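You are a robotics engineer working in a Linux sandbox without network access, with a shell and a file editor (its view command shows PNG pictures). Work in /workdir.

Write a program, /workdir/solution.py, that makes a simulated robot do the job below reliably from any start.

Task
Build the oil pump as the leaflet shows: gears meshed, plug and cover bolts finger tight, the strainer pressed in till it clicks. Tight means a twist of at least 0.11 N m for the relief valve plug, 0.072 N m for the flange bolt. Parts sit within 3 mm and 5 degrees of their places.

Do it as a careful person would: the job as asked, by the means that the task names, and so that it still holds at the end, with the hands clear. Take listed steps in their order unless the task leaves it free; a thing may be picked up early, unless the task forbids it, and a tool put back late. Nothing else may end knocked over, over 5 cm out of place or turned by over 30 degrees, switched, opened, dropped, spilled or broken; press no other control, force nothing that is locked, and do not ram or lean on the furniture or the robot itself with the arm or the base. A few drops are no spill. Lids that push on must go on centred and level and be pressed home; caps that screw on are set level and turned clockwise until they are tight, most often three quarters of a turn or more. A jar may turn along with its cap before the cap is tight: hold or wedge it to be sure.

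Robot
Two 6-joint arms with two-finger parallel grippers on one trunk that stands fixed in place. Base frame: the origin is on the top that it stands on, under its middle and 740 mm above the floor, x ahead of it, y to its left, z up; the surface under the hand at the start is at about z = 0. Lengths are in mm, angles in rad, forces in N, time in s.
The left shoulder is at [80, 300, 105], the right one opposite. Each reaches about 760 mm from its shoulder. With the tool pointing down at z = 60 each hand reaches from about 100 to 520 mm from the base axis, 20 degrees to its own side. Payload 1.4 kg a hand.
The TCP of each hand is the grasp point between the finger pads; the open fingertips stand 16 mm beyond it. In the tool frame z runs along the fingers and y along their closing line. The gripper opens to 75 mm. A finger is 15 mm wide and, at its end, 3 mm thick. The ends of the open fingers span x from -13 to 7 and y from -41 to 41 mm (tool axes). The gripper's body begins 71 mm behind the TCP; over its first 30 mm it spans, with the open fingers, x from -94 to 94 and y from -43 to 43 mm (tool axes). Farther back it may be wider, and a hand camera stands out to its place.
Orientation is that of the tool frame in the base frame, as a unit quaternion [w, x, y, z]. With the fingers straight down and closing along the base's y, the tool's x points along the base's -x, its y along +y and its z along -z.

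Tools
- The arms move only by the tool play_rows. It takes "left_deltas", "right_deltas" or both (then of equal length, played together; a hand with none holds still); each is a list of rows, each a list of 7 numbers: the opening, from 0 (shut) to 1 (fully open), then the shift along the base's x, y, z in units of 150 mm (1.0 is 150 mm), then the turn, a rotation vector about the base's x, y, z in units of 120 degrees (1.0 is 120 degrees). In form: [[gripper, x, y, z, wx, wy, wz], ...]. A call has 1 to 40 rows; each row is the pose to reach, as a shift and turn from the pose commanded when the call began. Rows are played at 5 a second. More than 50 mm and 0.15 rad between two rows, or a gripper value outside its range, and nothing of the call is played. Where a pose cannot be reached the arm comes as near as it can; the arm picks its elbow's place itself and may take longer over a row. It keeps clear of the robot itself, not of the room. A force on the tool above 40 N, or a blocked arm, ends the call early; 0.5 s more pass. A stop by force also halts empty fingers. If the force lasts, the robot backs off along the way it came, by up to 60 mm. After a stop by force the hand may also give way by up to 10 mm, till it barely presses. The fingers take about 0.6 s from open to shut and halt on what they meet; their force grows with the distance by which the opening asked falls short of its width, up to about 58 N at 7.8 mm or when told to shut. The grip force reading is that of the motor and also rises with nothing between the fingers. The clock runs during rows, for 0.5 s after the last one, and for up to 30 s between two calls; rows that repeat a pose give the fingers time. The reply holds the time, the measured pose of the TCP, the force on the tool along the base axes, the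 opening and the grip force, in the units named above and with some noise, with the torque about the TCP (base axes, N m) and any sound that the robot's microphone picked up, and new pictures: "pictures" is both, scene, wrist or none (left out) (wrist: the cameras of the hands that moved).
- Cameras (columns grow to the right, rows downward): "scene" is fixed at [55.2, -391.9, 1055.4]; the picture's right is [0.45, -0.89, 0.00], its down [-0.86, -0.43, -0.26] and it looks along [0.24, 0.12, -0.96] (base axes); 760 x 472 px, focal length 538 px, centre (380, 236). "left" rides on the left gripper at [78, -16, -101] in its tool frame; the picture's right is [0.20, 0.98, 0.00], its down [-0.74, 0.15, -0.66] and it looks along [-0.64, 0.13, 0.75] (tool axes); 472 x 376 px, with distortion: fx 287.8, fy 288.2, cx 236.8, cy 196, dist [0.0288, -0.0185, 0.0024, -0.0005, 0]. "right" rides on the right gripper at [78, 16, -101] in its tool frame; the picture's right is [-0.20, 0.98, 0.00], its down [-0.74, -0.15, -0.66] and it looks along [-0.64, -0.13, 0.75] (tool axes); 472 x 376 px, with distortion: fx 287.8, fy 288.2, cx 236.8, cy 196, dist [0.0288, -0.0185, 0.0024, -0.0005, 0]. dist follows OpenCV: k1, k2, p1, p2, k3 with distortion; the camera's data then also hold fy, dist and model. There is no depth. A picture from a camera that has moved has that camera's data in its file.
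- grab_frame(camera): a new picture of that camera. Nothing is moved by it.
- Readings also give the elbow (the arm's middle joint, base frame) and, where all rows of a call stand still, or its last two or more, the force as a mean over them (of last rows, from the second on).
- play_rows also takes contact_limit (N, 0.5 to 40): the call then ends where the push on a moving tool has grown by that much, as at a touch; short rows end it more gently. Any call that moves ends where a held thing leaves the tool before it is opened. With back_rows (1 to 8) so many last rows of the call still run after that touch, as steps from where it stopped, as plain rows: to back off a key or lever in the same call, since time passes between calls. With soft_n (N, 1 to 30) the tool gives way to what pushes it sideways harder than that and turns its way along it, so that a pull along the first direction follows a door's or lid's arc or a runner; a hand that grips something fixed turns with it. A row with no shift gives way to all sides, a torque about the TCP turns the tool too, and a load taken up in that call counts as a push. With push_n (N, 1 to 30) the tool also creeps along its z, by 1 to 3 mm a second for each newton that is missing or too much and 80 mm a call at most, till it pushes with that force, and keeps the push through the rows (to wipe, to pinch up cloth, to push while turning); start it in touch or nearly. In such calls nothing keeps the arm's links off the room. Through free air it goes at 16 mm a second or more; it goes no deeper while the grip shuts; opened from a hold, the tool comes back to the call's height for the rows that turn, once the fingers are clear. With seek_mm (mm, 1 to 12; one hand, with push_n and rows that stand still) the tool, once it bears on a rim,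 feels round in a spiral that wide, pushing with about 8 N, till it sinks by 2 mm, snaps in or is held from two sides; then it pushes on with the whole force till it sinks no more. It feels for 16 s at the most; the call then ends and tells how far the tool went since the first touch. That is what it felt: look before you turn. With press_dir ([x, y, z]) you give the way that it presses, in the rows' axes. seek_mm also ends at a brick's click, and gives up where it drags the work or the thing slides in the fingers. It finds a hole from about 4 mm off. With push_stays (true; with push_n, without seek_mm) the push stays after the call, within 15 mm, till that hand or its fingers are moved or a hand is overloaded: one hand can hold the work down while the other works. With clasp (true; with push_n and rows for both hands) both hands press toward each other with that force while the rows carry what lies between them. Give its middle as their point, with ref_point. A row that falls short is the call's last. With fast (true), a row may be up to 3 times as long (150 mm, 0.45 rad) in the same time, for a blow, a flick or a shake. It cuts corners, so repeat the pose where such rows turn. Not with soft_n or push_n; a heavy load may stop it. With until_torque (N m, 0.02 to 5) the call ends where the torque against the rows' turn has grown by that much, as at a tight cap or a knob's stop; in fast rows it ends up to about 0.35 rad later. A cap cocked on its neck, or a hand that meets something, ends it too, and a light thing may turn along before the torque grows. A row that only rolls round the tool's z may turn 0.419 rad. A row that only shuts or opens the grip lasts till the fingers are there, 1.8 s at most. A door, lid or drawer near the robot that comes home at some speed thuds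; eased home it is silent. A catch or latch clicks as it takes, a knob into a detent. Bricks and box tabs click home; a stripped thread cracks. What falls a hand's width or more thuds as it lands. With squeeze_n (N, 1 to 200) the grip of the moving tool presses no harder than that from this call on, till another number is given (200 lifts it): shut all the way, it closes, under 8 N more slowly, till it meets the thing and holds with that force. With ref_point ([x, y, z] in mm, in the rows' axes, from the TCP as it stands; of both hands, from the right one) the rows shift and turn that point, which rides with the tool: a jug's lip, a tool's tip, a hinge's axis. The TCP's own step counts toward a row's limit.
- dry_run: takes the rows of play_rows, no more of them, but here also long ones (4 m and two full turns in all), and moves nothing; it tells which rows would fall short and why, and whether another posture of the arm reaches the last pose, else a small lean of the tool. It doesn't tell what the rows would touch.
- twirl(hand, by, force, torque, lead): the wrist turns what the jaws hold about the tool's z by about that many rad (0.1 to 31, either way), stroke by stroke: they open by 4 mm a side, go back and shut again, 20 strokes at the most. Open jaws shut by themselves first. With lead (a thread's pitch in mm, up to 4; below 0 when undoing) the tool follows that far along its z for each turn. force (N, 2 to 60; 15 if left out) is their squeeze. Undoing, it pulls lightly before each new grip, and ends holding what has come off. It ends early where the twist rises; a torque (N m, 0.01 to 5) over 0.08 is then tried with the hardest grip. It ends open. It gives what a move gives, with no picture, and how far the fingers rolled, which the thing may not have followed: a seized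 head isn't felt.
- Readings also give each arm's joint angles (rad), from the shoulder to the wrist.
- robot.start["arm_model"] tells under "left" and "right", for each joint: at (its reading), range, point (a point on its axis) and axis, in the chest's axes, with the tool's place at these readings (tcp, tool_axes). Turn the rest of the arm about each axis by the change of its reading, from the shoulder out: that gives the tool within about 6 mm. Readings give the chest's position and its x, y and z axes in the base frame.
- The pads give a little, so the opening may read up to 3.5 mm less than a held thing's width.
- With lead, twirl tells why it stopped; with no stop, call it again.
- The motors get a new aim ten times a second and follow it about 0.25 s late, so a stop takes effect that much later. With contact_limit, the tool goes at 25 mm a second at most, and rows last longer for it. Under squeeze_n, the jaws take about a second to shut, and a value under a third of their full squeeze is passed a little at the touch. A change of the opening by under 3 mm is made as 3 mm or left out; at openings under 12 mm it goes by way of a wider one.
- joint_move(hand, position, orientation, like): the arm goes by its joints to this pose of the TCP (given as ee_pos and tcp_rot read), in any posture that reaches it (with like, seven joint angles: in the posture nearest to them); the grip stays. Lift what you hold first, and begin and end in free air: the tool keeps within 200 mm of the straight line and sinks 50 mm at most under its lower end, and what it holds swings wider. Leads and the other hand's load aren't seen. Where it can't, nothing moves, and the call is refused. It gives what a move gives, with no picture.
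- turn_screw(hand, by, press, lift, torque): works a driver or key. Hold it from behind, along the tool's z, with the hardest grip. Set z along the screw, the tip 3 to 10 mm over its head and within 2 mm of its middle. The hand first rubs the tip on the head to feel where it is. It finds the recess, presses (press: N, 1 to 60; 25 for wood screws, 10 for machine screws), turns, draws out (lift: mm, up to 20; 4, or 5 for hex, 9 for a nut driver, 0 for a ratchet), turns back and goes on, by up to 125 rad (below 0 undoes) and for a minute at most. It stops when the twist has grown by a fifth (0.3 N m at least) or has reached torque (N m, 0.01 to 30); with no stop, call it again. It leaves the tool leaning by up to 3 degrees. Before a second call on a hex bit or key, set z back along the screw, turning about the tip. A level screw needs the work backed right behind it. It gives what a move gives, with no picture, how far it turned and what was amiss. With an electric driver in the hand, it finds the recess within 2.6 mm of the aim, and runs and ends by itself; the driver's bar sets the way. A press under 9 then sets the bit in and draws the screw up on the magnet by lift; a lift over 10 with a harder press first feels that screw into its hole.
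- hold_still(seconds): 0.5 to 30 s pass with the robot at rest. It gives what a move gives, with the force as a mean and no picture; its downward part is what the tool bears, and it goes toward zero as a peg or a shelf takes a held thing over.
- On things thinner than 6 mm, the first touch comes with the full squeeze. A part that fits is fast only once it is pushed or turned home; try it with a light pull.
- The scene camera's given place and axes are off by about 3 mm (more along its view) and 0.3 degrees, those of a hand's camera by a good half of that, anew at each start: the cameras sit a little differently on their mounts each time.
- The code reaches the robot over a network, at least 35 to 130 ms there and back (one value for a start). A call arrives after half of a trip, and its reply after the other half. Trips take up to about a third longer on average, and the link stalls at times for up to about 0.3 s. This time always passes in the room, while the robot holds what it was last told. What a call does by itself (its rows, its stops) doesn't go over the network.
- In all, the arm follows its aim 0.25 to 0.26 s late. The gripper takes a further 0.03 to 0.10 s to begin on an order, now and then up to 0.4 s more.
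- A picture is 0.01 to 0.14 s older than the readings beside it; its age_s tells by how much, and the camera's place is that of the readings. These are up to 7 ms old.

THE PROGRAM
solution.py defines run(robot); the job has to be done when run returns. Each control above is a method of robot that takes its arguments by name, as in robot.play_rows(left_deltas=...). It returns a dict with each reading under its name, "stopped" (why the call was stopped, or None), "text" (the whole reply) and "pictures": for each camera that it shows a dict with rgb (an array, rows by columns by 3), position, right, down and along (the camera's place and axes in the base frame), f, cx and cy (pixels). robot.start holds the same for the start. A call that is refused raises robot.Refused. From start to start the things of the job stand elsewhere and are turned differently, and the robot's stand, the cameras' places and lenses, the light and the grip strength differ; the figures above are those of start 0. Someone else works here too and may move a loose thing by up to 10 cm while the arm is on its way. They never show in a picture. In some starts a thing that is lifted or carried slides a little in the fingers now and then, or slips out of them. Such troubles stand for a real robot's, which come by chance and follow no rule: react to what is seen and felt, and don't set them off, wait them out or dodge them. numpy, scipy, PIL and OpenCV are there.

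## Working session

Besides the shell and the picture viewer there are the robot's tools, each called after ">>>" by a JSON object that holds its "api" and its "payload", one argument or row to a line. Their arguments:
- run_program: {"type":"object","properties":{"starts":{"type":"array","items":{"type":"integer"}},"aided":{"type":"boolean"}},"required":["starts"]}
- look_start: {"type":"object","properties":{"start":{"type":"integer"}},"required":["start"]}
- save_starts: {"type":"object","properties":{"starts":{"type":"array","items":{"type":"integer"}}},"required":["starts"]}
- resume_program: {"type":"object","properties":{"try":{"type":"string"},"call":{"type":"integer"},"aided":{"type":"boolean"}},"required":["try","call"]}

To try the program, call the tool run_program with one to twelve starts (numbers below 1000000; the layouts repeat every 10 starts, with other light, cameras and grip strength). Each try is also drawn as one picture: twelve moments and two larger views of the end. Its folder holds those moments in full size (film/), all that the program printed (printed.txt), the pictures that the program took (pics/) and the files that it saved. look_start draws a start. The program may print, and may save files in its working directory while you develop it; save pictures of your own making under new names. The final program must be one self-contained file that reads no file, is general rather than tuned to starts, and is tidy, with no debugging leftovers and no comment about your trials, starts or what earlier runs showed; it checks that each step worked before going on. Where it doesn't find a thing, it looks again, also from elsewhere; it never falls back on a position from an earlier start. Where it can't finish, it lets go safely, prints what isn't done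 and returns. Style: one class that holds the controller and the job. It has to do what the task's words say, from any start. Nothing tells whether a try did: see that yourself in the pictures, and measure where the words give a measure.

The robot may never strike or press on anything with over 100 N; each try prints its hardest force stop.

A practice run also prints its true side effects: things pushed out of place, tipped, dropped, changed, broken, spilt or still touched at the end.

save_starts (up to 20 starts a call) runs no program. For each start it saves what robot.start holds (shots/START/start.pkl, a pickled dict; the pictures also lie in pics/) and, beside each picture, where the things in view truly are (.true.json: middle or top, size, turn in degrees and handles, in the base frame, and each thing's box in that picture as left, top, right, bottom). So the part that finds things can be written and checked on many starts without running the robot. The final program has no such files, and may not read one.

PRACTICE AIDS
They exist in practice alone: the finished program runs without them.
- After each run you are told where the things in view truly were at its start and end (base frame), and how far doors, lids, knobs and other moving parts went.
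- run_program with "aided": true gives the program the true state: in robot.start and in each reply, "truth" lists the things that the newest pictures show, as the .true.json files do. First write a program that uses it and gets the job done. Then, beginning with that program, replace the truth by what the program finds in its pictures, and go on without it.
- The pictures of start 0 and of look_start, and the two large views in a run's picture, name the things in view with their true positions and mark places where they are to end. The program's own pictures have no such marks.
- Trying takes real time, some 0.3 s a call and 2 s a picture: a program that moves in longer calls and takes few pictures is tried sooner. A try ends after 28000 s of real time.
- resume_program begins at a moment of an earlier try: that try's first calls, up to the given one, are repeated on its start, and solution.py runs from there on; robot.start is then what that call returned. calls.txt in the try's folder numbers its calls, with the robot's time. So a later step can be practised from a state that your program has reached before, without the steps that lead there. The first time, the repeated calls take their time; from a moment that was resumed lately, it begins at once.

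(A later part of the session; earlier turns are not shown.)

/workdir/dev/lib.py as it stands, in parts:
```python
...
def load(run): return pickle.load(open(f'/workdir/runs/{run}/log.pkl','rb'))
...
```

```bash
cd /workdir/dev; cat devlog.py x13.py lib.py ov.py; cat ../runs/019_start1/notes.txt; echo ------; cat ../runs/019_start3/notes.txt
```

```text
import pickle, time, sys, traceback, copy
np.set_printoptions(suppress=True, linewidth=200, precision=1)
class Logged:
    def __init__(s, robot): s.r = robot; s.log = []; s.start = robot.start; s.Refused = robot.Refused; s.out = open('notes.txt', 'w'); s.fits = []; s.base = 0
    def __getattr__(s, name):
        def f(**k):
            r = getattr(s.r, name)(**k); s.log.append((name, k, r))
            if r.get('stopped'): print(f'   [{len(s.log)}] STOP', r['stopped'][:90], file=s.out)
            if r.get('heard'): print(f'   [{len(s.log)}] HEARD', r['heard'], file=s.out)
            return r
        return f
    def save(s):
        s.out.close()
        for _, _, r in s.log:
            for p in (r.get('pictures') or {}).values(): p['rgb'] = cv2.imencode('.png', p['rgb'])[1]
        pickle.dump((s.start, s.log), open('log.pkl', 'wb')); pickle.dump(s.fits, open('fits.pkl', 'wb'))
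def fmt(x):
    if isinstance(x, np.ndarray) and x.shape == (6,): return str(x * [1,1,1,57.3,57.3,57.3] + 0)
    return f'{x:.2f}' if isinstance(x, float) else str(x)
TN = {'drive gear': 'drive', 'bolt': 'flange'}
class Dev(PumpBuilder):
    def note(s, *w):
        if isinstance(w[-1], tuple): w = w[:-1]
        if w[0] in ('see', 'part', 'MOVED'): s.robot.fits.append((len(s.robot.log), w[:3], s.snapshot()))
        if w[0] in ('sunk', 'seated', 'proud', 'shut', 'stroke', 'hover'): w = w + (s.true(),)
        print(f'[{len(s.robot.log)}|{s.state["time_s"]:.0f}]', *map(fmt, w), file=s.robot.out, flush=True)
        if w[0] in ('TROUBLE', 'MOVED'): print(f'[{len(s.robot.log)}]', *map(fmt, w))
    def true(s):
        at = s.tool()[:3, 3]; T = [t for r in [x[2] for x in s.robot.log if x[2].get('pictures')][-1:] for t in r.get('truth', []) if TN.get(s.kind, s.kind) in t['name']]
        t = min(T, key=lambda t: norm(t['centre'] - at), default=None)
        return t and f"T{[int(x) for x in t['centre'][:2]]} z{[int(x) for x in t['foot_top_z']]} y{t['yaw']:.0f} t{t['tilt']}"
    def snapshot(s): return copy.deepcopy({k: v for k, v in s.__dict__.items() if k not in ('robot', 'state', 'view')})
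    def keep(s, name):
        pickle.dump(s.snapshot(), open(name + '.state', 'wb')); print('KEPT', name, 'after call', len(s.robot.log), file=s.robot.out)
    @classmethod
    def back(c, L, path):
        s = c.__new__(c); s.__dict__.update(pickle.load(open('/workdir/runs/' + path + '.state', 'rb'))); s.robot = L; s.state = L.start; s.view = None; return s
    def part(s, kind, on=None): return next(p for p in s.parts if p['kind'] == kind and (p['on'] != 'pump' if on is None else p['on'] == on))
    def fit(s, *step):
        s.kind = step[0]; k = sum(p['on'] == 'pump' for p in s.parts); s.keep(f's{k}'); s.note('=====', step[0]); return PumpBuilder.fit(s, *step)
def guarded(L, f):
    try: f(); print('END', L.log[-1][2].get('time_s'))
    except Exception as e: traceback.print_exc(file=L.out); print('FAILED', len(L.log), repr(e))
    finally: L.save()
class Quick(Dev):
    def tighten(s, part, home): return Dev.tighten(s, part, home, 24 if part['kind'] == 'plug' else 1)
def run(robot):
    L=Logged(robot); guarded(L, Quick(L).build)
import pickle,os
_d=os.path.dirname(os.path.abspath(__file__))
for _f in ('m0_head.py','m1_shapes.py','m2_vision.py','m3_arm.py'):
    if os.path.exists(_d+'/'+_f): exec(compile(open(_d+'/'+_f).read(),_f,'exec'))
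exec(compile(open(_d+'/m4_job.py').read()+open(_d+'/m5_run.py').read(),'job','exec'))
np.set_printoptions(suppress=True,linewidth=200,precision=2)
MOUNT = frame([78, 16.4, -101.5], [[-0.2028, 0.9792, 0], [-0.7389, -0.153, -0.6562], [-0.6425, -0.133, 0.7546]])
def load(run): return pickle.load(open(f'/workdir/runs/{run}/log.pkl','rb'))
def campose(p): return frame(p['position'],[p['right'],p['down'],p['along']])
def canvas(view,sc=3,gam=.7): return cv2.resize((255*(np.clip(view['rgb'],0,255)/255)**gam).astype(np.uint8),None,fx=sc,fy=sc,interpolation=cv2.INTER_CUBIC)
def dots(im,view,model,where,screens=(),col=(255,0,0)):
    sc=im.shape[1]/view['rgb'].shape[1]
    for p in project(view,carry(where,showing(view,model,where,screens)[0])): cv2.circle(im,tuple(int(x) for x in((p+.5)*sc-.5)*16),14,col,-1,cv2.LINE_AA,4)
    return im
def save(path,im): cv2.imwrite('/workdir/v/'+path,np.ascontiguousarray(im[...,::-1]))
def tile(ims,cols):
    h=max(i.shape[0] for i in ims); w=max(i.shape[1] for i in ims); W=np.zeros((h*-(-len(ims)//cols),w*cols,3),np.uint8)
    for k,i in enumerate(ims): W[k//cols*h:k//cols*h+i.shape[0],k%cols*w:k%cols*w+i.shape[1]]=i
    return W
def angles_of(ch,r):
    return inverse(ch,campose(r['pictures']['right'])@inv(MOUNT),np.array(r['right_joint angles'])[JOINTS])[0]
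OFF0=rad([0,-.5,1.1,-.6,-1.55,-4.6]); M0=MOUNT.copy(); M0[:3,3]=[81.8,17.5,-102.5]
def views_of(run,off=OFF0,M=M0):
    st,log=load(run); ch=chain_of(st,'right'); V={}
    for n,tag,k,r,c in log:
        if r.get('pictures') and 'right' in r['pictures'] and 'right_ee_pos' in r:
            v=develop(r['pictures']['right']); v['q']=angles_of(ch,r); v['camera']=pose([0,0,2])@forward(ch,v['q']+off)[0]@M
            v['screens']=[(shape(bulk(gripper(r['right_gripper_width']))),inv(M))]; V[tag]=v
    return st,V
class R: pass
def replay(run):
    st,log=load(run); r=R(); r.start=st; j=PumpBuilder(r); V=[]; T={}
    for n,k,rep in log:
        j.state=rep
        if rep.get('pictures'): j.take_in(rep['pictures']['right']); V.append(j.view)
        for t in rep.get('truth',[]): T[t['name'].replace('wide ','').replace('pump ','')]=t
    return j,V,T
def xyy(P): return np.r_[P[:3,3],np.degrees(yaw_of(P)),np.degrees(tilt_of(P))].round(1)
def overlay(j,v,sc=2):
    im=canvas(v,sc)
    for s,W in j.stands.items():
        if j.pieces(s): dots(im,v,shape(j.pieces(s)),inv(j.mount) if s=='hand' else inv(j.camera(v))@W,j.screens(v,s),(0,255,0) if s=='hand' else (255,0,0))
    return im

def rgb_of(p): return p['rgb'] if p['rgb'].ndim==3 else cv2.imdecode(p['rgb'],1)
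_C={}
def moment(run,n,which=-1):
    """builder as it stood after the last fit on call n, with that call's picture"""
    if run not in _C: _C.clear(); _C[run]=load(run)+(pickle.load(open(f'/workdir/runs/{run}/fits.pkl','rb')),)
    st,log,fits=_C[run]; F=[f for f in fits if f[0]==n] or [f for f in fits if f[0]<=n][-1:]
    import copy
    j=PumpBuilder.__new__(PumpBuilder); j.__dict__.update(copy.deepcopy(F[which][2])); j.state=log[n-1][2]; p=dict(j.state['pictures']['right']); p['rgb']=rgb_of(p); j.take_in(p); return j
# usage: ov.py out cols scale [crop] run:call ...
from lib import *
import sys
out,cols,sc=sys.argv[1],int(sys.argv[2]),float(sys.argv[3]); A=sys.argv[4:]; crop=A[0]=='crop'; ims=[]
for a in A[crop:]:
    r,n=a.split(':'); r=r.replace('_','_start')
    for k in n.split(','):
        j=moment(r,int(k)); im=overlay(j,j.view,sc)
        im=np.ascontiguousarray(im[int(70*sc):int(240*sc),int(165*sc):int(305*sc)] if crop else im[:int(320*sc)])
        cv2.putText(im,f'{r[:3]}_{r[9:]}:{k}',(3,12),0,.45,(255,255,0)); ims.append(im)
save(out,tile(ims,cols))
[10|28] calibrated [  0.    0.2   1.3   3.9 -20.   41.5] -6.98 [  80.    18.1 -100.4]
[16|40] found bolt block True [ 535.2 -395.    -8.1]
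[16|40] found parts block True [ 157.4 -143.8   -6.5]
[16|40] found leaflet True [608.6  30.1  -7.3]
[16|40] found cover True [ 549.  -168.6   -7.9]
[16|40] found idler gear True [251.   40.7  -7.4]
KEPT s0 after call 16
[16|40] ===== spindle
[16|40] grip spindle [120.   0.] 0.07
[17|55] see parts block 0.75 [ 0.7  2.3 -0.1  0.4 -0.1  0.1]
[17|55] grip spindle [120.   0.] 0.08
[19|60] see parts block 0.81 [-2.4 -2.   1.   0.2  0.2  0.1]
[21|64] see parts block 0.77 [-0.4 -0.6  0.1 -0.1  0.1 -0.1]
[21|64] shut 10.60 55.50 [-0.7  0.4 -0.6 -0.  -0.1 -0.1] T[191, -139] z[8, 51] y-70 t0
[21|64] part spindle 0.95 [ 0.2  0.3  0.  -0.  -0.   0.1] 39
[23|67] part spindle 0.78 [ 0.   0.1  0.   0.  -0.1  0.1] 72
[24|70] see pump 0.98 [-0.5  0.5 -0.1  0.1  0.2  0.3]
[24|70] part spindle 0.93 [-0.1  0.   0.  -0.1  0.1 -0.1] 72
[25|74] see pump 0.99 [-2.6 -1.6 -0.3 -0.1  0.5 -0.1]
[25|74] part spindle 0.99 [-0.  -0.   0.1  0.1  0.2 -0.1] 72
[25|74] hover [ 2.8 -0.7  3.5  0.1  0.  -0.3] T[378, -163] z[50, 93] y-90 t0
[26|77] see pump 0.99 [ 0.3  0.1  0.  -0.1  0.5 -0.1]
[26|77] part spindle 0.97 [-0.  -0.   0.   0.1 -0.1 -0.2] 72
[26|77] hover [ 1.8  0.4  4.   0.2 -0.5 -0.2] T[377, -162] z[50, 94] y-90 t0
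[27|80] see pump 0.99 [ 0.6  0.2  0.2 -0.1  0.3  0.1]
[27|80] part spindle 0.93 [ 0.  -0.   0.1 -0.1  0.  -0.3] 72
[27|80] hover [-2.5  1.   2.5  0.1  0.3 -0.3] T[373, -164] z[49, 92] y-90 t0
[28|83] see pump 0.98 [-0.7  0.  -0.4  0.1  0.  -0.1]
[28|83] sunk 6 [ 0.1 -0.  -5.7  0.   0.1 -0.2] [5.6, 2.3, 1.1] T[375, -164] z[40, 83] y-90 t0
[29|85] see pump 0.98 [ 0.3  0.3  1.2 -0.   0.1  0.1]
[29|85] sunk 10.00 [  0.5  -0.  -11.3  -0.   -0.1  -0.1] [-5.8, -1.9, -3.0] T[376, -163] z[36, 79] y-90 t0
[31|88] see pump 0.99 [-1.6 -0.2  1.  -0.2  0.6  0.1]
[31|88] part spindle 0.87 [-0.1 -0.   0.4  0.  -0.   0. ] 78
[31|88] seated 0.87 [-0.1 -0.   0.4  0.  -0.   0. ] T[376, -164] z[28, 71] y-90 t0
KEPT s1 after call 31
[31|88] ===== drive gear
[31|88] grip drive gear [135.   0.] 0.16
[32|91] see parts block 0.83 [1.  1.7 0.6 0.3 0.2 0.1]
[32|91] grip drive gear [135.   0.] 0.16
[32|91] part drive gear 0.86 [-0.   0.  -0.1 -0.   0.   0. ] 168
[32|91] grip drive gear [135.   0.] 0.16
[34|96] see parts block 0.80 [ 0.4 -1.1  1.   0.1  0.3 -0.3]
[34|96] part drive gear 0.81 [-0.   0.  -0.1 -0.  -0.   0. ] 167
[36|100] see parts block 0.80 [-0.4 -0.1  0.2 -0.   0.1  0.2]
[36|100] shut 38.90 55.90 [-0.3 -0.   0.2 -0.   0.1  0.1] T[173, -88] z[6, 60] y-70 t0
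[36|100] part drive gear 0.84 [ 0.2 -0.  -0.3  0.1 -0.1  0. ] 153
[38|104] part drive gear 0.90 [ 0.3 -0.1 -0.3 -0.  -0.3  0. ] 165
[39|108] see pump 0.89 [ 3.4  0.1  0.6  0.2  0.1 -0.2]
[39|108] part drive gear 0.83 [-0.  -0.1 -0.1 -0.1  0.3 -0.1] 167
[40|112] see pump 0.91 [-1.6 -0.4  0.6 -0.   0.3  0. ]
[40|112] part drive gear 0.88 [ 0.1  0.  -0.1 -0.  -0.1  0. ] 167
[40|112] hover [ 3.7 -1.7  3.4 -0.1 -0.9 -0.2] T[355, -140] z[51, 105] y-90 t1
[41|114] see pump 0.91 [0.2 0.6 1.  0.1 0.2 0.1]
[41|114] part drive gear 0.80 [ 0.   0.   0.1  0.  -0.2  0.2] 165
[41|114] hover [-1.5  1.2  2.   0.2  0.1  0.3] T[350, -141] z[50, 104] y-90 t1
[42|117] see pump 0.92 [ 0.6 -0.7  1.   0.1  0.3 -0.2]
[42|117] part drive gear 0.84 [-0.  -0.  -0.1 -0.   0.1 -0.1] 165
[42|117] hover [0.5 0.7 2.3 0.1 0.  0. ] T[352, -140] z[50, 104] y-90 t0
[43|120] see pump 0.91 [-1.6  0.4 -0.7 -0.1  0.1  0.2]
[43|120] sunk 6 [ 1.  -0.5 -6.   0.  -0.2 -0.3] [4.9, 2.2, 0.3] T[353, -141] z[41, 95] y-90 t0
[44|123] see pump 0.93 [-0.1 -0.9  0.3  0.   0.2 -0.1]
[44|123] sunk 13.00 [  0.9  -0.1 -13.6  -0.2  -0.3   0. ] [-3.7, -1.3, -3.5] T[352, -140] z[34, 88] y-90 t0
[46|126] see pump 0.94 [ 0.7  0.2  1.2  0.   0.4 -0. ]
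[46|126] part drive gear 0.91 [-0.   0.3 -0.2 -0.1 -0.   0.2] 127
[46|126] seated 0.91 [-0.   0.3 -0.2 -0.1 -0.   0.2] T[353, -140] z[18, 72] y-90 t0
KEPT s2 after call 46
[46|126] ===== idler gear
[46|126] grip idler gear [45.  0.] 0.52
[47|129] see idler gear 0.91 [-2.8 -4.7 -1.1  0.2 -0.  -0. ]
[47|129] grip idler gear [45.  0.] 0.52
[49|134] see idler gear 0.91 [-1.1 -0.4  1.1  0.8 -0.3 -0.1]
[51|138] see idler gear 0.90 [ 0.4 -0.4 -0.2  0.1  0.  -0.1]
[51|138] shut 38.90 55.90 [ 0.7  0.1 -0.2 -0.   0.2  0.1] T[254, 33] z[0, 26] y-20 t0
[51|138] part idler gear 0.91 [-0.   0.   0.   0.1 -0.   0. ] 179
[53|140] part idler gear 0.91 [-0.   0.  -0.1  0.1  0.2  0. ] 180
[54|144] see pump 0.93 [2.5 2.1 0.2 0.2 0.1 0.1]
[54|144] part idler gear 0.79 [ 0.  -0.1 -0.  -0.1  0.  -0.1] 180
[55|147] see pump 0.93 [-2.5 -0.6  0.7 -0.   0.4  0.1]
[55|147] part idler gear 0.80 [-0.   0.   0.1 -0.  -0.   0. ] 180
[55|147] hover [ 2.1  0.1  2.7  0.1 -0.3  0. ] T[377, -163] z[76, 102] y-68 t1
[56|150] see pump 0.94 [ 0.  -0.7  0.1 -0.2  0.5 -0. ]
[56|150] part idler gear 0.78 [-0.  0.  0. -0. -0. -0.] 180
[56|150] hover [ 2.   0.7  4.8 -0.1 -0.6  0.1] T[376, -162] z[78, 104] y-68 t0
[57|153] see pump 0.93 [ 0.2 -0.4  0.3 -0.1  0.5 -0.2]
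[57|153] part idler gear 0.81 [-0.   0.   0.1  0.  -0.   0. ] 180
[57|153] hover [ 0.5  0.9  3.  -0.1 -0.1  0.1] T[375, -163] z[76, 102] y-68 t1
[58|156] see pump 0.94 [-0.3 -0.2 -0.2 -0.1  0.1 -0. ]
[58|156] sunk 6 [ 1.5 -0.4 -4.7 -0.1 -0.2 -0.1] [-5.8, -2.7, -3.9] T[376, -163] z[69, 95] y-68 t1
[59|159] see pump 0.94 [-0.3  0.3  0.1  0.1 -0.   0. ]
[59|159] sunk 12.00 [  1.   -0.4 -11.5   0.1  -0.3  -0.2] [1.8, 0.7, -0.6] T[376, -164] z[62, 88] y-68 t1
[61|162] see pump 0.94 [-1.1 -0.1  0.1 -0.3  0.7  0.1]
[61|162] part idler gear 0.84 [ 0.1  0.4 -0.1 -0.  -0.   0.8] 154
[61|162] seated 0.84 [ 0.1  0.4 -0.1 -0.  -0.   0.8] T[376, -163] z[46, 72] y-67 t0
KEPT s3 after call 61
[61|162] ===== plunger
[61|162] grip plunger [105.   7.] 1.86
[62|164] see parts block 0.81 [ 1.4  1.9 -0.1 -0.   0.3  0.2]
[62|164] grip plunger [105.   7.] 1.87
[64|168] see parts block 0.81 [-1.6 -1.2  0.6 -0.2  0.1 -0.2]
[66|172] see parts block 0.78 [-0.3 -0.4 -0.  -0.  -0.1 -0. ]
[66|172] shut 14.10 56.30 [-0.2 -0.1 -0.6  0.   0.2 -0.1] T[209, -187] z[14, 36] y-70 t0
[66|172] part plunger 0.73 [-0.  -0.2  0.  -0.   0.2  0.3] 52
[68|175] part plunger 0.65 [ 0.3  0.  -0.2  0.  -0.8  0.1] 93
   [69] STOP stopped in row 5 (right hand): the held thing left the tool; the commanded pose is now the
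[69|178] see pump 0.96 [ 1.6  0.6  0.8 -0.   0.3 -0.1]
Traceback (most recent call last):
  File "solution.py", line 1215, in guarded
    try: f(); print('END', L.log[-1][2].get('time_s'))
         ~^^
  File "solution.py", line 1167, in build
    self.fit(*step)
    ~~~~~~~~^^^^^^^
  File "solution.py", line 1213, in fit
    s.kind = step[0]; k = sum(p['on'] == 'pump' for p in s.parts); s.keep(f's{k}'); s.note('=====', step[0]); return PumpBuilder.fit(s, *step)
                                                                                                                     ~~~~~~~~~~~~~~~^^^^^^^^^^
  File "solution.py", line 1150, in fit
    self.insert(part, seat, mouth - loose)
    ~~~~~~~~~~~^^^^^^^^^^^^^^^^^^^^^^^^^^^
  File "solution.py", line 1021, in insert
    self.see_held(part)
    ~~~~~~~~~~~~~^^^^^^
  File "solution.py", line 975, in see_held
    need(self.holds(part), f"the {part['kind']} has left the fingers")
    ~~~~^^^^^^^^^^^^^^^^^^^^^^^^^^^^^^^^^^^^^^^^^^^^^^^^^^^^^^^^^^^^^^
  File "solution.py", line 596, in need
    raise RuntimeError(trouble)
RuntimeError: the plunger has left the fingers
------
[10|28] calibrated [   0.     0.1    0.5  -24.1   67.7 -231. ] -2.83 [  77.4   16.4 -101.2]
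[16|40] found bolt block True [ 575.  -388.8   -6.8]
[16|40] found parts block True [ 161.5 -127.7   -1.5]
[16|40] found leaflet True [566.3  73.9   2. ]
[16|40] found cover True [ 565.5 -181.2   -4.6]
[16|40] found idler gear True [314.5  29.7  -4.7]
KEPT s0 after call 16
[16|40] ===== spindle
[16|40] grip spindle [120.   0.] 0.23
[17|56] see parts block 0.78 [-1.7  1.7  1.2  0.7  0.4  0.4]
[17|56] grip spindle [120.   0.] 0.24
[19|60] see parts block 0.80 [-0.4 -0.8  1.6  0.6  0.4 -0.2]
[21|64] see parts block 0.79 [-0.2 -0.3  0.  -0.  -0.1  0.2]
[21|64] shut 10.40 52.10 [ 0.1 -0.2  0.3  0.   0.  -0. ] T[187, -115] z[8, 51] y-61 t0
[21|64] part spindle 0.91 [ 0.1 -0.3  0.   0.1  0.   0.1] 34
[23|67] part spindle 0.93 [ 0.   0.   0.1  0.2 -0.1  0.2] 67
[24|70] see pump 0.98 [-0.6 -1.5 -0.6 -0.1  0.2  0.1]
[24|70] part spindle 0.94 [-0.1  0.   0.  -0.  -0.   0.2] 68
[25|74] see pump 0.98 [-1.8  0.3  0.1 -0.1  0.3  0.1]
[25|74] part spindle 0.95 [ 0.  -0.   0.1 -0.   0.2  0.2] 68
[25|74] hover [ 1.2 -0.8  1.6  0.1  0.  -0.1] T[377, -164] z[48, 91] y-91 t0
[26|77] see pump 0.99 [-0.2  0.6 -0.2 -0.1  0.4 -0. ]
[26|77] part spindle 0.93 [-0.1 -0.   0.1 -0.  -0.   0.1] 68
[26|77] hover [ 1.1 -0.5  4.3  0.  -0.4  0.3] T[377, -163] z[51, 94] y-90 t0
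[27|80] see pump 0.97 [ 0.2  0.3  0.5 -0.  -0.2  0. ]
[27|80] sunk 6 [-0.1  0.  -7.   0.1  0.   0. ] [4.4, 1.3, 0.2] T[375, -164] z[39, 82] y-91 t0
[28|83] see pump 0.98 [-0.2 -0.2 -0.5 -0.   0.1 -0.1]
[28|83] sunk 10.00 [ 0.5 -0.  -8.8 -0.  -0.1  0. ] [-5.4, -2.5, -2.5] T[376, -163] z[38, 81] y-91 t0
[30|85] see pump 0.98 [ 0.1 -0.2  0.4 -0.1  0.3 -0. ]
[30|85] part spindle 0.85 [-0.3  0.   0.6 -0.  -0.   0. ] 78
[30|85] seated 0.85 [-0.3 -0.   0.6 -0.  -0.   0. ] T[376, -164] z[28, 71] y-91 t0
KEPT s1 after call 30
[30|85] ===== drive gear
[30|85] grip drive gear [135.   0.] 0.34
[31|88] see parts block 0.86 [ 0.7  1.4  1.8  0.8  0.4 -0.1]
[31|88] grip drive gear [135.   0.] 0.35
[31|88] part drive gear 0.87 [-0.   0.  -0.1 -0.   0.   0.1] 168
[31|88] grip drive gear [135.   0.] 0.35
[33|93] see parts block 0.86 [-0.1 -0.9  2.1  0.6  0.4 -0.2]
[33|93] part drive gear 0.88 [-0.   0.1 -0.2 -0.  -0.  -0. ] 167
[35|97] see parts block 0.82 [-0.7 -0.1  0.2 -0.   0.1  0. ]
[35|97] shut 39.10 51.90 [ 0.3 -0.1 -0.1 -0.   0.1 -0.1] T[160, -66] z[6, 60] y-61 t0
[35|97] part drive gear 0.82 [ 0.3 -0.1 -0.3  0.  -0.   0.1] 154
[37|101] part drive gear 0.87 [ 0.3 -0.1 -0.3  0.1 -0.3  0. ] 167
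[38|105] see pump 0.89 [ 1.8 -0.7  1.   0.2  0.1 -0.1]
[38|105] part drive gear 0.84 [ 0.  -0.  -0.2  0.   0.1 -0.1] 167
[39|109] see pump 0.92 [-1.5  0.6  0.8  0.   0.3  0.2]
[39|109] part drive gear 0.87 [ 0.1  0.  -0.1 -0.   0.   0.1] 168
[39|109] hover [ 2.2 -1.4  3.2 -0.  -0.5 -0.3] T[354, -141] z[51, 105] y-90 t0
[40|112] see pump 0.92 [-0.3  0.3  0.4 -0.1  0.2  0.1]
[40|112] part drive gear 0.84 [ 0.  -0.  -0.1 -0.   0.  -0. ] 168
[40|112] hover [ 1.7  0.3  4.2  0.  -0.3  0. ] T[353, -140] z[52, 106] y-90 t0
[41|114] see pump 0.93 [ 0.1  0.2  0.6 -0.   0.3  0. ]
[41|114] part drive gear 0.84 [ 0.  -0.  -0.  -0.1 -0.   0. ] 167
[41|114] hover [ 0.5  0.5  3.  -0.1 -0.1  0.1] T[352, -140] z[51, 105] y-90 t0
[42|118] see pump 0.92 [ 0.  -0.2 -0.1  0.  -0.1 -0. ]
[42|118] sunk 6 [ 0.9 -0.4 -6.4 -0.1  0.1  0. ] [3.4, 1.4, -0.8] T[353, -141] z[42, 95] y-90 t0
[43|120] see pump 0.93 [-0.5 -0.4 -0.1 -0.   0.1  0. ]
[43|120] sunk 13.00 [  1.2  -0.5 -12.7  -0.1  -0.1  -0. ] [1.7, 1.5, -0.6] T[353, -141] z[35, 89] y-90 t0
[45|124] see pump 0.95 [ 1.   0.5  0.4  0.1  0.2 -0. ]
[45|124] part drive gear 0.90 [ 0.1 -0.1 -0.7 -0.1  0.   0.1] 130
[45|124] seated 0.90 [ 0.1 -0.2 -0.7 -0.1  0.   0.1] T[353, -141] z[18, 72] y-90 t0
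KEPT s2 after call 45
[45|124] ===== idler gear
[45|124] grip idler gear [45.  0.] 0.74
[46|126] see idler gear 0.97 [-2.6 -1.2  0.2 -0.3 -0.1 -0. ]
[46|126] grip idler gear [45.  0.] 0.72
[48|131] see idler gear 0.93 [-2.2  0.4  2.6  1.  -0.3  0.3]
[51|138] see idler gear 0.90 [ 0.2 -0.9 -0.4  0.   0.1 -0.2]
[51|138] shut 39.10 51.80 [-0.9  0.2 -1.   0.4 -0.  -0. ] T[308, 31] z[0, 26] y-21 t0
[51|138] part idler gear 0.90 [ 0.   0.  -0.   0.1 -0.   0.1] 182
[53|140] part idler gear 0.88 [ 0.   0.  -0.1  0.1  0.1  0.1] 182
[54|145] see pump 0.96 [ 0.9  0.1  0.2  0.1  0.2 -0.3]
[54|145] part idler gear 0.81 [-0.1 -0.   0.  -0.1 -0.  -0.2] 182
[55|149] see pump 0.94 [-1.2 -0.3  0.1 -0.2  0.3  0. ]
[55|149] part idler gear 0.83 [-0.   0.   0.1 -0.   0.   0.1] 181
[55|149] hover [ 2.4 -0.7  4.2  0.1 -0.4  0.1] T[377, -163] z[78, 104] y-68 t0
[56|151] see pump 0.94 [-0.2 -0.2  0.  -0.2  0.3  0.1]
[56|151] part idler gear 0.84 [-0.  -0.   0.  -0.1  0.  -0.1] 182
[56|151] hover [ 0.7  0.1  3.3  0.1 -0.1 -0.1] T[375, -163] z[77, 103] y-68 t1
[57|155] see pump 0.94 [-0.5  0.7  0.1  0.   0.1  0.1]
[57|155] sunk 6 [ 0.4 -0.2 -6.8  0.  -0.  -0.2] [-3.1, -0.6, -2.9] T[375, -164] z[67, 93] y-68 t1
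[58|157] see pump 0.96 [-0.1  0.2  0.3  0.  -0.1  0. ]
[58|157] sunk 12.00 [  0.3   0.4 -13.1  -0.1  -0.    0. ] [2.1, 0.5, -1.1] T[375, -163] z[60, 86] y-68 t1
[60|160] see pump 0.94 [ 0.3 -0.3  0.5 -0.2  0.3 -0. ]
[60|160] part idler gear 0.92 [-0.  -0.2 -0.6 -0.  -0.  -0.4] 135
[60|160] seated 0.92 [ 0.  -0.2 -0.6 -0.  -0.  -0.4] T[376, -164] z[46, 72] y-68 t0
KEPT s3 after call 60
[60|160] ===== plunger
[60|160] grip plunger [105.   7.] 2.06
[61|163] see parts block 0.85 [1.  0.5 1.1 0.2 0.5 0.2]
[61|163] grip plunger [105.   7.] 2.06
[63|167] see parts block 0.82 [-0.5 -0.4  1.   0.2  0.3 -0.2]
[65|171] see parts block 0.81 [ 0.2 -0.2 -0.3  0.1 -0.1 -0.2]
[65|171] shut 14.00 52.20 [ 0.3  0.4 -0.1 -0.2  0.3  0. ] T[210, -158] z[14, 36] y-61 t1
[65|171] part plunger 0.85 [-0.   0.2  0.  -0.1  0.7  0.8] 50
[67|174] part plunger 0.65 [ 0.4  0.1 -0.2  0.  -0.8  0.4] 88
[68|177] see pump 0.95 [ 3.  -1.1 -1.2 -0.4 -0.  -0.5]
[68|177] part plunger 0.70 [ 0.1 -0.1 -0.1 -0.3  0.3  0.5] 90
[69|180] see pump 0.92 [-1.5  0.6 -0.7 -0.3  0.1  0.3]
[69|180] part plunger 0.68 [ 0.   0.1 -0.1  0.1  0.2  0.5] 91
[69|180] hover [-0.3 -1.2  2.8 -0.   0.3  0.4] T[422, -211] z[76, 98] y-92 t0
[70|184] see pump 0.92 [ 0.1 -0.3 -0.2 -0.1  0.  -0.1]
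[70|184] sunk 6 [ 0.9 -0.2 -4.8  0.  -0.1  0.1] [2.3, 1.5, 2.0] T[422, -210] z[68, 90] y-92 t0
[71|186] see pump 0.91 [-0.4  0.6  0.4  0.1 -0.  -0. ]
[71|186] sunk 10.00 [  0.2  -0.1 -10.5   0.   -0.   -0. ] [5.4, 1.7, 1.5] T[422, -210] z[63, 85] y-92 t0
[73|189] see pump 0.95 [ 0.5 -0.2 -1.2 -0.4  0.1  0.1]
[73|189] proud 0.00 T[422, -210] z[15, 37] y-92 t0
KEPT s4 after call 73
[73|189] ===== spring
[73|189] grip spring [120.   7.] 2.21
[74|192] see parts block 0.91 [0.8 1.2 1.2 0.4 0.3 0.4]
[74|192] grip spring [120.   7.] 2.24
[76|195] see parts block 0.89 [-0.9  0.   1.3  0.6  0.4  0.1]
[83|200] see parts block 0.91 [ 0.6 -0.4 -0.  -0.1 -0.1 -0.2]
[83|200] shut 0.00 37.30 [ -1.3  -0.9 -39.6   0.1   0.6   0.3] T[160, -186] z[12, 38] y-61 t0
[83|200] TROUBLE the fingers did not shut on the spring
[85|203] grip spring [120.   7.] 2.24
[86|205] see parts block 0.91 [ 1.5 -0.1  1.   0.4  0.4  0.1]
[86|205] grip spring [120.   7.] 2.26
[88|209] see parts block 0.90 [-1.2 -0.   1.2  0.4  0.2  0.1]
[95|215] see parts block 0.91 [-0.1  0.   0.   0.2  0.1 -0.1]
[95|215] shut 0.00 37.20 [ -1.8  -1.4 -36.8  -0.5   1.2   0.2] T[160, -186] z[12, 38] y-61 t0
[95|215] TROUBLE the fingers did not shut on the spring
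[97|218] grip spring [120.   7.] 2.24
[98|220] see parts block 0.93 [ 1.4 -0.3  1.2  0.4  0.4 -0.1]
[98|220] grip spring [120.   7.] 2.25
[100|225] see parts block 0.89 [-1.7  0.1  1.2  0.5  0.3  0.3]
[107|231] see parts block 0.92 [-0.1  0.2 -0.1 -0.  -0.  -0.1]
[107|231] shut 0.00 40.80 [ -2.5  -1.9 -35.6  -1.1   1.8   0.3] T[160, -186] z[12, 38] y-61 t0
[107|231] TROUBLE the fingers did not shut on the spring
[109|234] grip spring [120.   7.] 2.24
[110|235] see parts block 0.93 [ 1.9 -0.1  1.1  0.4  0.4 -0.2]
[110|235] grip spring [120.   7.] 2.25
[112|240] see parts block 0.90 [-1.4  0.1  1.2  0.4  0.3  0.1]
[119|246] see parts block 0.90 [ 0.  -0.2 -0.1  0.   0.  -0.1]
[119|246] shut 0.00 39.70 [ -3.3  -1.4 -33.9  -1.4   1.7   0.1] T[160, -186] z[12, 38] y-61 t0
[119|246] TROUBLE the fingers did not shut on the spring
Traceback (most recent call last):
  File "solution.py", line 1142, in fit
    self.take(part, seat)
    ~~~~~~~~~^^^^^^^^^^^^
  File "solution.py", line 961, in take
    need(self.holds(part), f"the fingers did not shut on the {kind}")
    ~~~~^^^^^^^^^^^^^^^^^^^^^^^^^^^^^^^^^^^^^^^^^^^^^^^^^^^^^^^^^^^^^
  File "solution.py", line 596, in need
    raise RuntimeError(trouble)
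RuntimeError: the fingers did not shut on the spring

During handling of the above exception, another exception occurred:

Traceback (most recent call last):
  File "solution.py", line 1215, in guarded
    try: f(); print('END', L.log[-1][2].get('time_s'))
         ~^^
  File "solution.py", line 1167, in build
    self.fit(*step)
    ~~~~~~~~^^^^^^^
  File "solution.py", line 1213, in fit
    s.kind = step[0]; k = sum(p['on'] == 'pump' for p in s.parts); s.keep(f's{k}'); s.note('=====', step[0]); return PumpBuilder.fit(s, *step)
                                                                                                                     ~~~~~~~~~~~~~~~^^^^^^^^^^
  File "solution.py", line 1146, in fit
    need(again < 3 and part["on"] != "hand", trouble)
    ~~~~^^^^^^^^^^^^^^^^^^^^^^^^^^^^^^^^^^^^^^^^^^^^^
  File "solution.py", line 596, in need
    raise RuntimeError(trouble)
RuntimeError: the fingers did not shut on the spring
```

```bash
cd /workdir/dev; python3 -c "
from lib import *
st,log=load('019_start3')
for n in (74,75,76,77,78,82,83):
    nm,k,r=log[n-1]; print(n, np.array(k['right_deltas'])[-1]*[1,150,150,150,120,120,120], len(k['right_deltas'])); print(r['text'][:900]); print()
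print(st['arm_model']['right']['range'])
"; python3 ov.py a.png 3 1.4 019_1:66,68,69 019_3:74,76,83
```

```text
74 [   1.   -271.27   17.11   -6.05    0.4    -0.29   46.28] 12
time_s: 192.2
left_ee_pos: [209.6, 390.1, 132.4]
left_tcp_rot: [0.003, -0.006, 1.0, -0.002]
left_force: [0.1, -1.3, -0.3]
left_wrist_torque: [-0.01, -0.02, 0.01]
left_gripper_width: 75.1
left_finger_force: 0.2
left_joint angles: [-0.443, -0.227, 0.0, 1.995, 1.368, 1.564, -0.431]
left_elbow: [23.9, 282.8, 362.0]
right_ee_pos: [151.1, -193.6, 119.3]
right_tcp_rot: [0.049, -0.45, 0.891, 0.041]
right_force: [2.2, 0.9, 3.6]
right_wrist_torque: [-0.05, -0.01, -0.03]
right_gripper_width: 75.1
right_finger_force: 0.1
right_joint angles: [0.841, -0.457, 0.0, 2.185, 1.293, 1.529, -0.093]
right_elbow: [-4.1, -372.0, 341.9]
right joints allow a turn about the tool's z of: [2.269, -2.094]
chest position: [-0.1, -0.0, 105.0]
chest axes: [[1.0, 0.0, 0.0], [0.0, 1.0, 0.0], [0.0, 0.0, 1.0]]

75 [  0.34   6.28   9.69 -57.39   0.14   0.12   0.44] 3
time_s: 193.7
left_ee_pos: [209.6, 390.1, 132.4]
left_tcp_rot: [0.003, -0.006, 1.0, -0.002]
left_force: [0.2, -1.0, 0.4]
left_wrist_torque: [0.0, -0.03, 0.02]
left_gripper_width: 75.1
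left_finger_force: 0.1
left_joint angles: [-0.443, -0.227, 0.0, 1.995, 1.368, 1.564, -0.431]
left_elbow: [23.9, 282.8, 362.0]
right_ee_pos: [154.1, -189.0, 86.4]
right_tcp_rot: [0.046, -0.453, 0.889, 0.04]
right_force: [0.4, -0.1, 2.1]
right_wrist_torque: [-0.07, -0.03, -0.03]
right_gripper_width: 25.4
right_finger_force: 0.0
right_joint angles: [0.848, -0.433, 0.0, 2.3, 1.157, 1.531, -0.091]
right_elbow: [0.1, -367.9, 345.1]
right hand out of reach, approached as far as the arm can: row 2 (row 2: the arm would meet the robot's body; short by 10.0 mm and 0.0 rad)
right joints allow a turn about the tool's z of: [2.443, -2.094]
chest position: [-0.1, -0.0, 105.0]
chest axes: [[1.0, 0.0, 0.0], [0.0, 1.0, 0.0]

76 [ 0.34  0.02  0.02 -2.    0.   -0.    0.  ] 10
time_s: 194.8
left_ee_pos: [209.6, 390.1, 132.4]
left_tcp_rot: [0.003, -0.006, 1.0, -0.002]
left_force: [-1.6, 0.0, -0.2]
left_wrist_torque: [-0.01, -0.01, 0.02]
left_gripper_width: 75.1
left_finger_force: 0.1
left_joint angles: [-0.443, -0.227, 0.0, 1.995, 1.368, 1.564, -0.431]
left_elbow: [23.9, 282.8, 362.0]
right_ee_pos: [155.6, -187.3, 83.4]
right_tcp_rot: [0.043, -0.458, 0.887, 0.044]
right_force: [3.4, 2.0, 3.1]
right_wrist_torque: [-0.09, 0.0, -0.02]
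right_gripper_width: 25.4
right_finger_force: 0.1
right_joint angles: [0.841, -0.419, 0.0, 2.306, 1.141, 1.52, -0.108]
right_elbow: [2.1, -364.9, 345.9]
right hand out of reach, approached as far as the arm can: row 3 (row 3: the arm would meet the robot's body; short by 1.0 mm and 0.052 rad)
right joints allow a turn about the tool's z of: [2.443, -2.094]
chest position: [-0.1, -0.0, 105.0]
chest axes: [[1.0, 0.0, 0.0], [0.0, 1.0, 0

77 [  0.34  -0.07   1.87 -26.7    0.47  -0.17   0.22] 15
time_s: 195.7
left_ee_pos: [209.6, 390.1, 132.4]
left_tcp_rot: [0.003, -0.006, 1.0, -0.002]
left_force: [0.1, -0.5, 0.3]
left_wrist_torque: [-0.01, 0.03, 0.01]
left_gripper_width: 75.1
left_finger_force: 0.0
left_joint angles: [-0.443, -0.227, 0.0, 1.995, 1.368, 1.564, -0.431]
left_elbow: [23.9, 282.8, 362.0]
right_ee_pos: [155.7, -187.1, 83.3]
right_tcp_rot: [0.043, -0.458, 0.887, 0.044]
right_force: [3.1, 1.3, 1.5]
right_wrist_torque: [-0.08, -0.03, -0.04]
right_gripper_width: 25.4
right_finger_force: 0.1
right_joint angles: [0.843, -0.419, 0.0, 2.306, 1.141, 1.52, -0.108]
right_elbow: [2.1, -364.9, 345.9]
right hand out of reach, approached as far as the arm can: row 1 (row 1: the arm would meet the robot's body; short by 5.0 mm and 0.017 rad)
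right joints allow a turn about the tool's z of: [2.443, -2.094]
chest position: [-0.1, -0.0, 105.0]
chest axes: [[1.0, 0.0, 0.0], [0.0, 1.0, 0

78 [ 0.34 -0.22  0.53 -9.71  0.19 -0.1   0.09] 11
time_s: 196.4
left_ee_pos: [209.6, 390.1, 132.4]
left_tcp_rot: [0.003, -0.006, 1.0, -0.002]
left_force: [0.1, -0.3, -0.4]
left_wrist_torque: [-0.02, -0.04, -0.01]
left_gripper_width: 75.1
left_finger_force: 0.0
left_joint angles: [-0.443, -0.227, 0.0, 1.995, 1.368, 1.564, -0.431]
left_elbow: [23.9, 282.8, 362.0]
right_ee_pos: [155.7, -187.2, 83.3]
right_tcp_rot: [0.043, -0.458, 0.887, 0.044]
right_force: [2.1, 1.5, 2.1]
right_wrist_torque: [-0.08, 0.0, 0.02]
right_gripper_width: 25.4
right_finger_force: 0.1
right_joint angles: [0.843, -0.419, 0.0, 2.306, 1.141, 1.52, -0.108]
right_elbow: [2.1, -364.9, 345.9]
right hand out of reach, approached as far as the arm can: row 1 (row 1: the arm would meet the robot's body; short by 5.0 mm and 0.017 rad)
right joints allow a turn about the tool's z of: [2.443, -2.094]
chest position: [-0.1, -0.0, 105.0]
chest axes: [[1.0, 0.0, 0.0], [0.0, 1.0, 0

82 [ 0.34 -0.18  0.42 -7.74  0.15 -0.08  0.07] 11
time_s: 199.5
left_ee_pos: [209.6, 390.1, 132.4]
left_tcp_rot: [0.003, -0.006, 1.0, -0.002]
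left_force: [0.5, 0.3, 0.3]
left_wrist_torque: [0.02, -0.02, 0.01]
left_gripper_width: 75.1
left_finger_force: 0.0
left_joint angles: [-0.443, -0.227, 0.0, 1.995, 1.368, 1.564, -0.431]
left_elbow: [23.9, 282.8, 362.0]
right_ee_pos: [155.6, -187.2, 83.2]
right_tcp_rot: [0.043, -0.458, 0.887, 0.044]
right_force: [1.2, 1.1, 2.0]
right_wrist_torque: [-0.03, 0.0, -0.04]
right_gripper_width: 25.4
right_finger_force: 0.1
right_joint angles: [0.843, -0.419, 0.0, 2.307, 1.141, 1.52, -0.108]
right_elbow: [2.1, -364.9, 345.9]
right hand out of reach, approached as far as the arm can: row 1 (row 1: the arm would meet the robot's body; short by 4.0 mm and 0.017 rad)
right joints allow a turn about the tool's z of: [2.443, -2.094]
chest position: [-0.1, -0.0, 105.0]
chest axes: [[1.0, 0.0, 0.0], [0.0, 1.0, 0.0]

83 [ 0.  0.  0.  0.  0. -0. -0.] 1
time_s: 200.5
left_ee_pos: [209.6, 390.1, 132.4]
left_tcp_rot: [0.003, -0.006, 1.0, -0.002]
left_force: [-0.1, -0.6, -0.5]
left_mean force: [-0.07, 0.15, -0.24]
left_wrist_torque: [-0.01, -0.02, 0.02]
left_gripper_width: 75.1
left_finger_force: 0.0
left_joint angles: [-0.443, -0.227, 0.0, 1.995, 1.368, 1.564, -0.431]
left_elbow: [23.9, 282.8, 362.0]
right_ee_pos: [155.8, -187.5, 83.5]
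right_tcp_rot: [0.045, -0.456, 0.887, 0.044]
right_force: [2.0, 2.4, 2.5]
right_mean force: [1.99, 1.85, 1.6]
right_wrist_torque: [-0.01, 0.0, 0.01]
right_gripper_width: 0.0
right_finger_force: 37.3
right_joint angles: [0.84, -0.421, 0.0, 2.307, 1.141, 1.52, -0.108]
right_elbow: [0.8, -365.0, 345.8]
right joints allow a turn about the tool's z of: [2.443, -2.094]
chest position: [-0.1, -0.0, 105.0]
chest axes: [[1.0, 0.0, 0.0], [0.0, 1.0, 0.0], [0.0, 0.0, 1.0]]

[[-2.58309, 3.01942], [-1.53589, 2.05949], [0.0, 0.0], [0.03491, 3.05433], [-1.53589, 1.53589], [0.03491, 3.10669], [-2.05949, 2.05949]]
```

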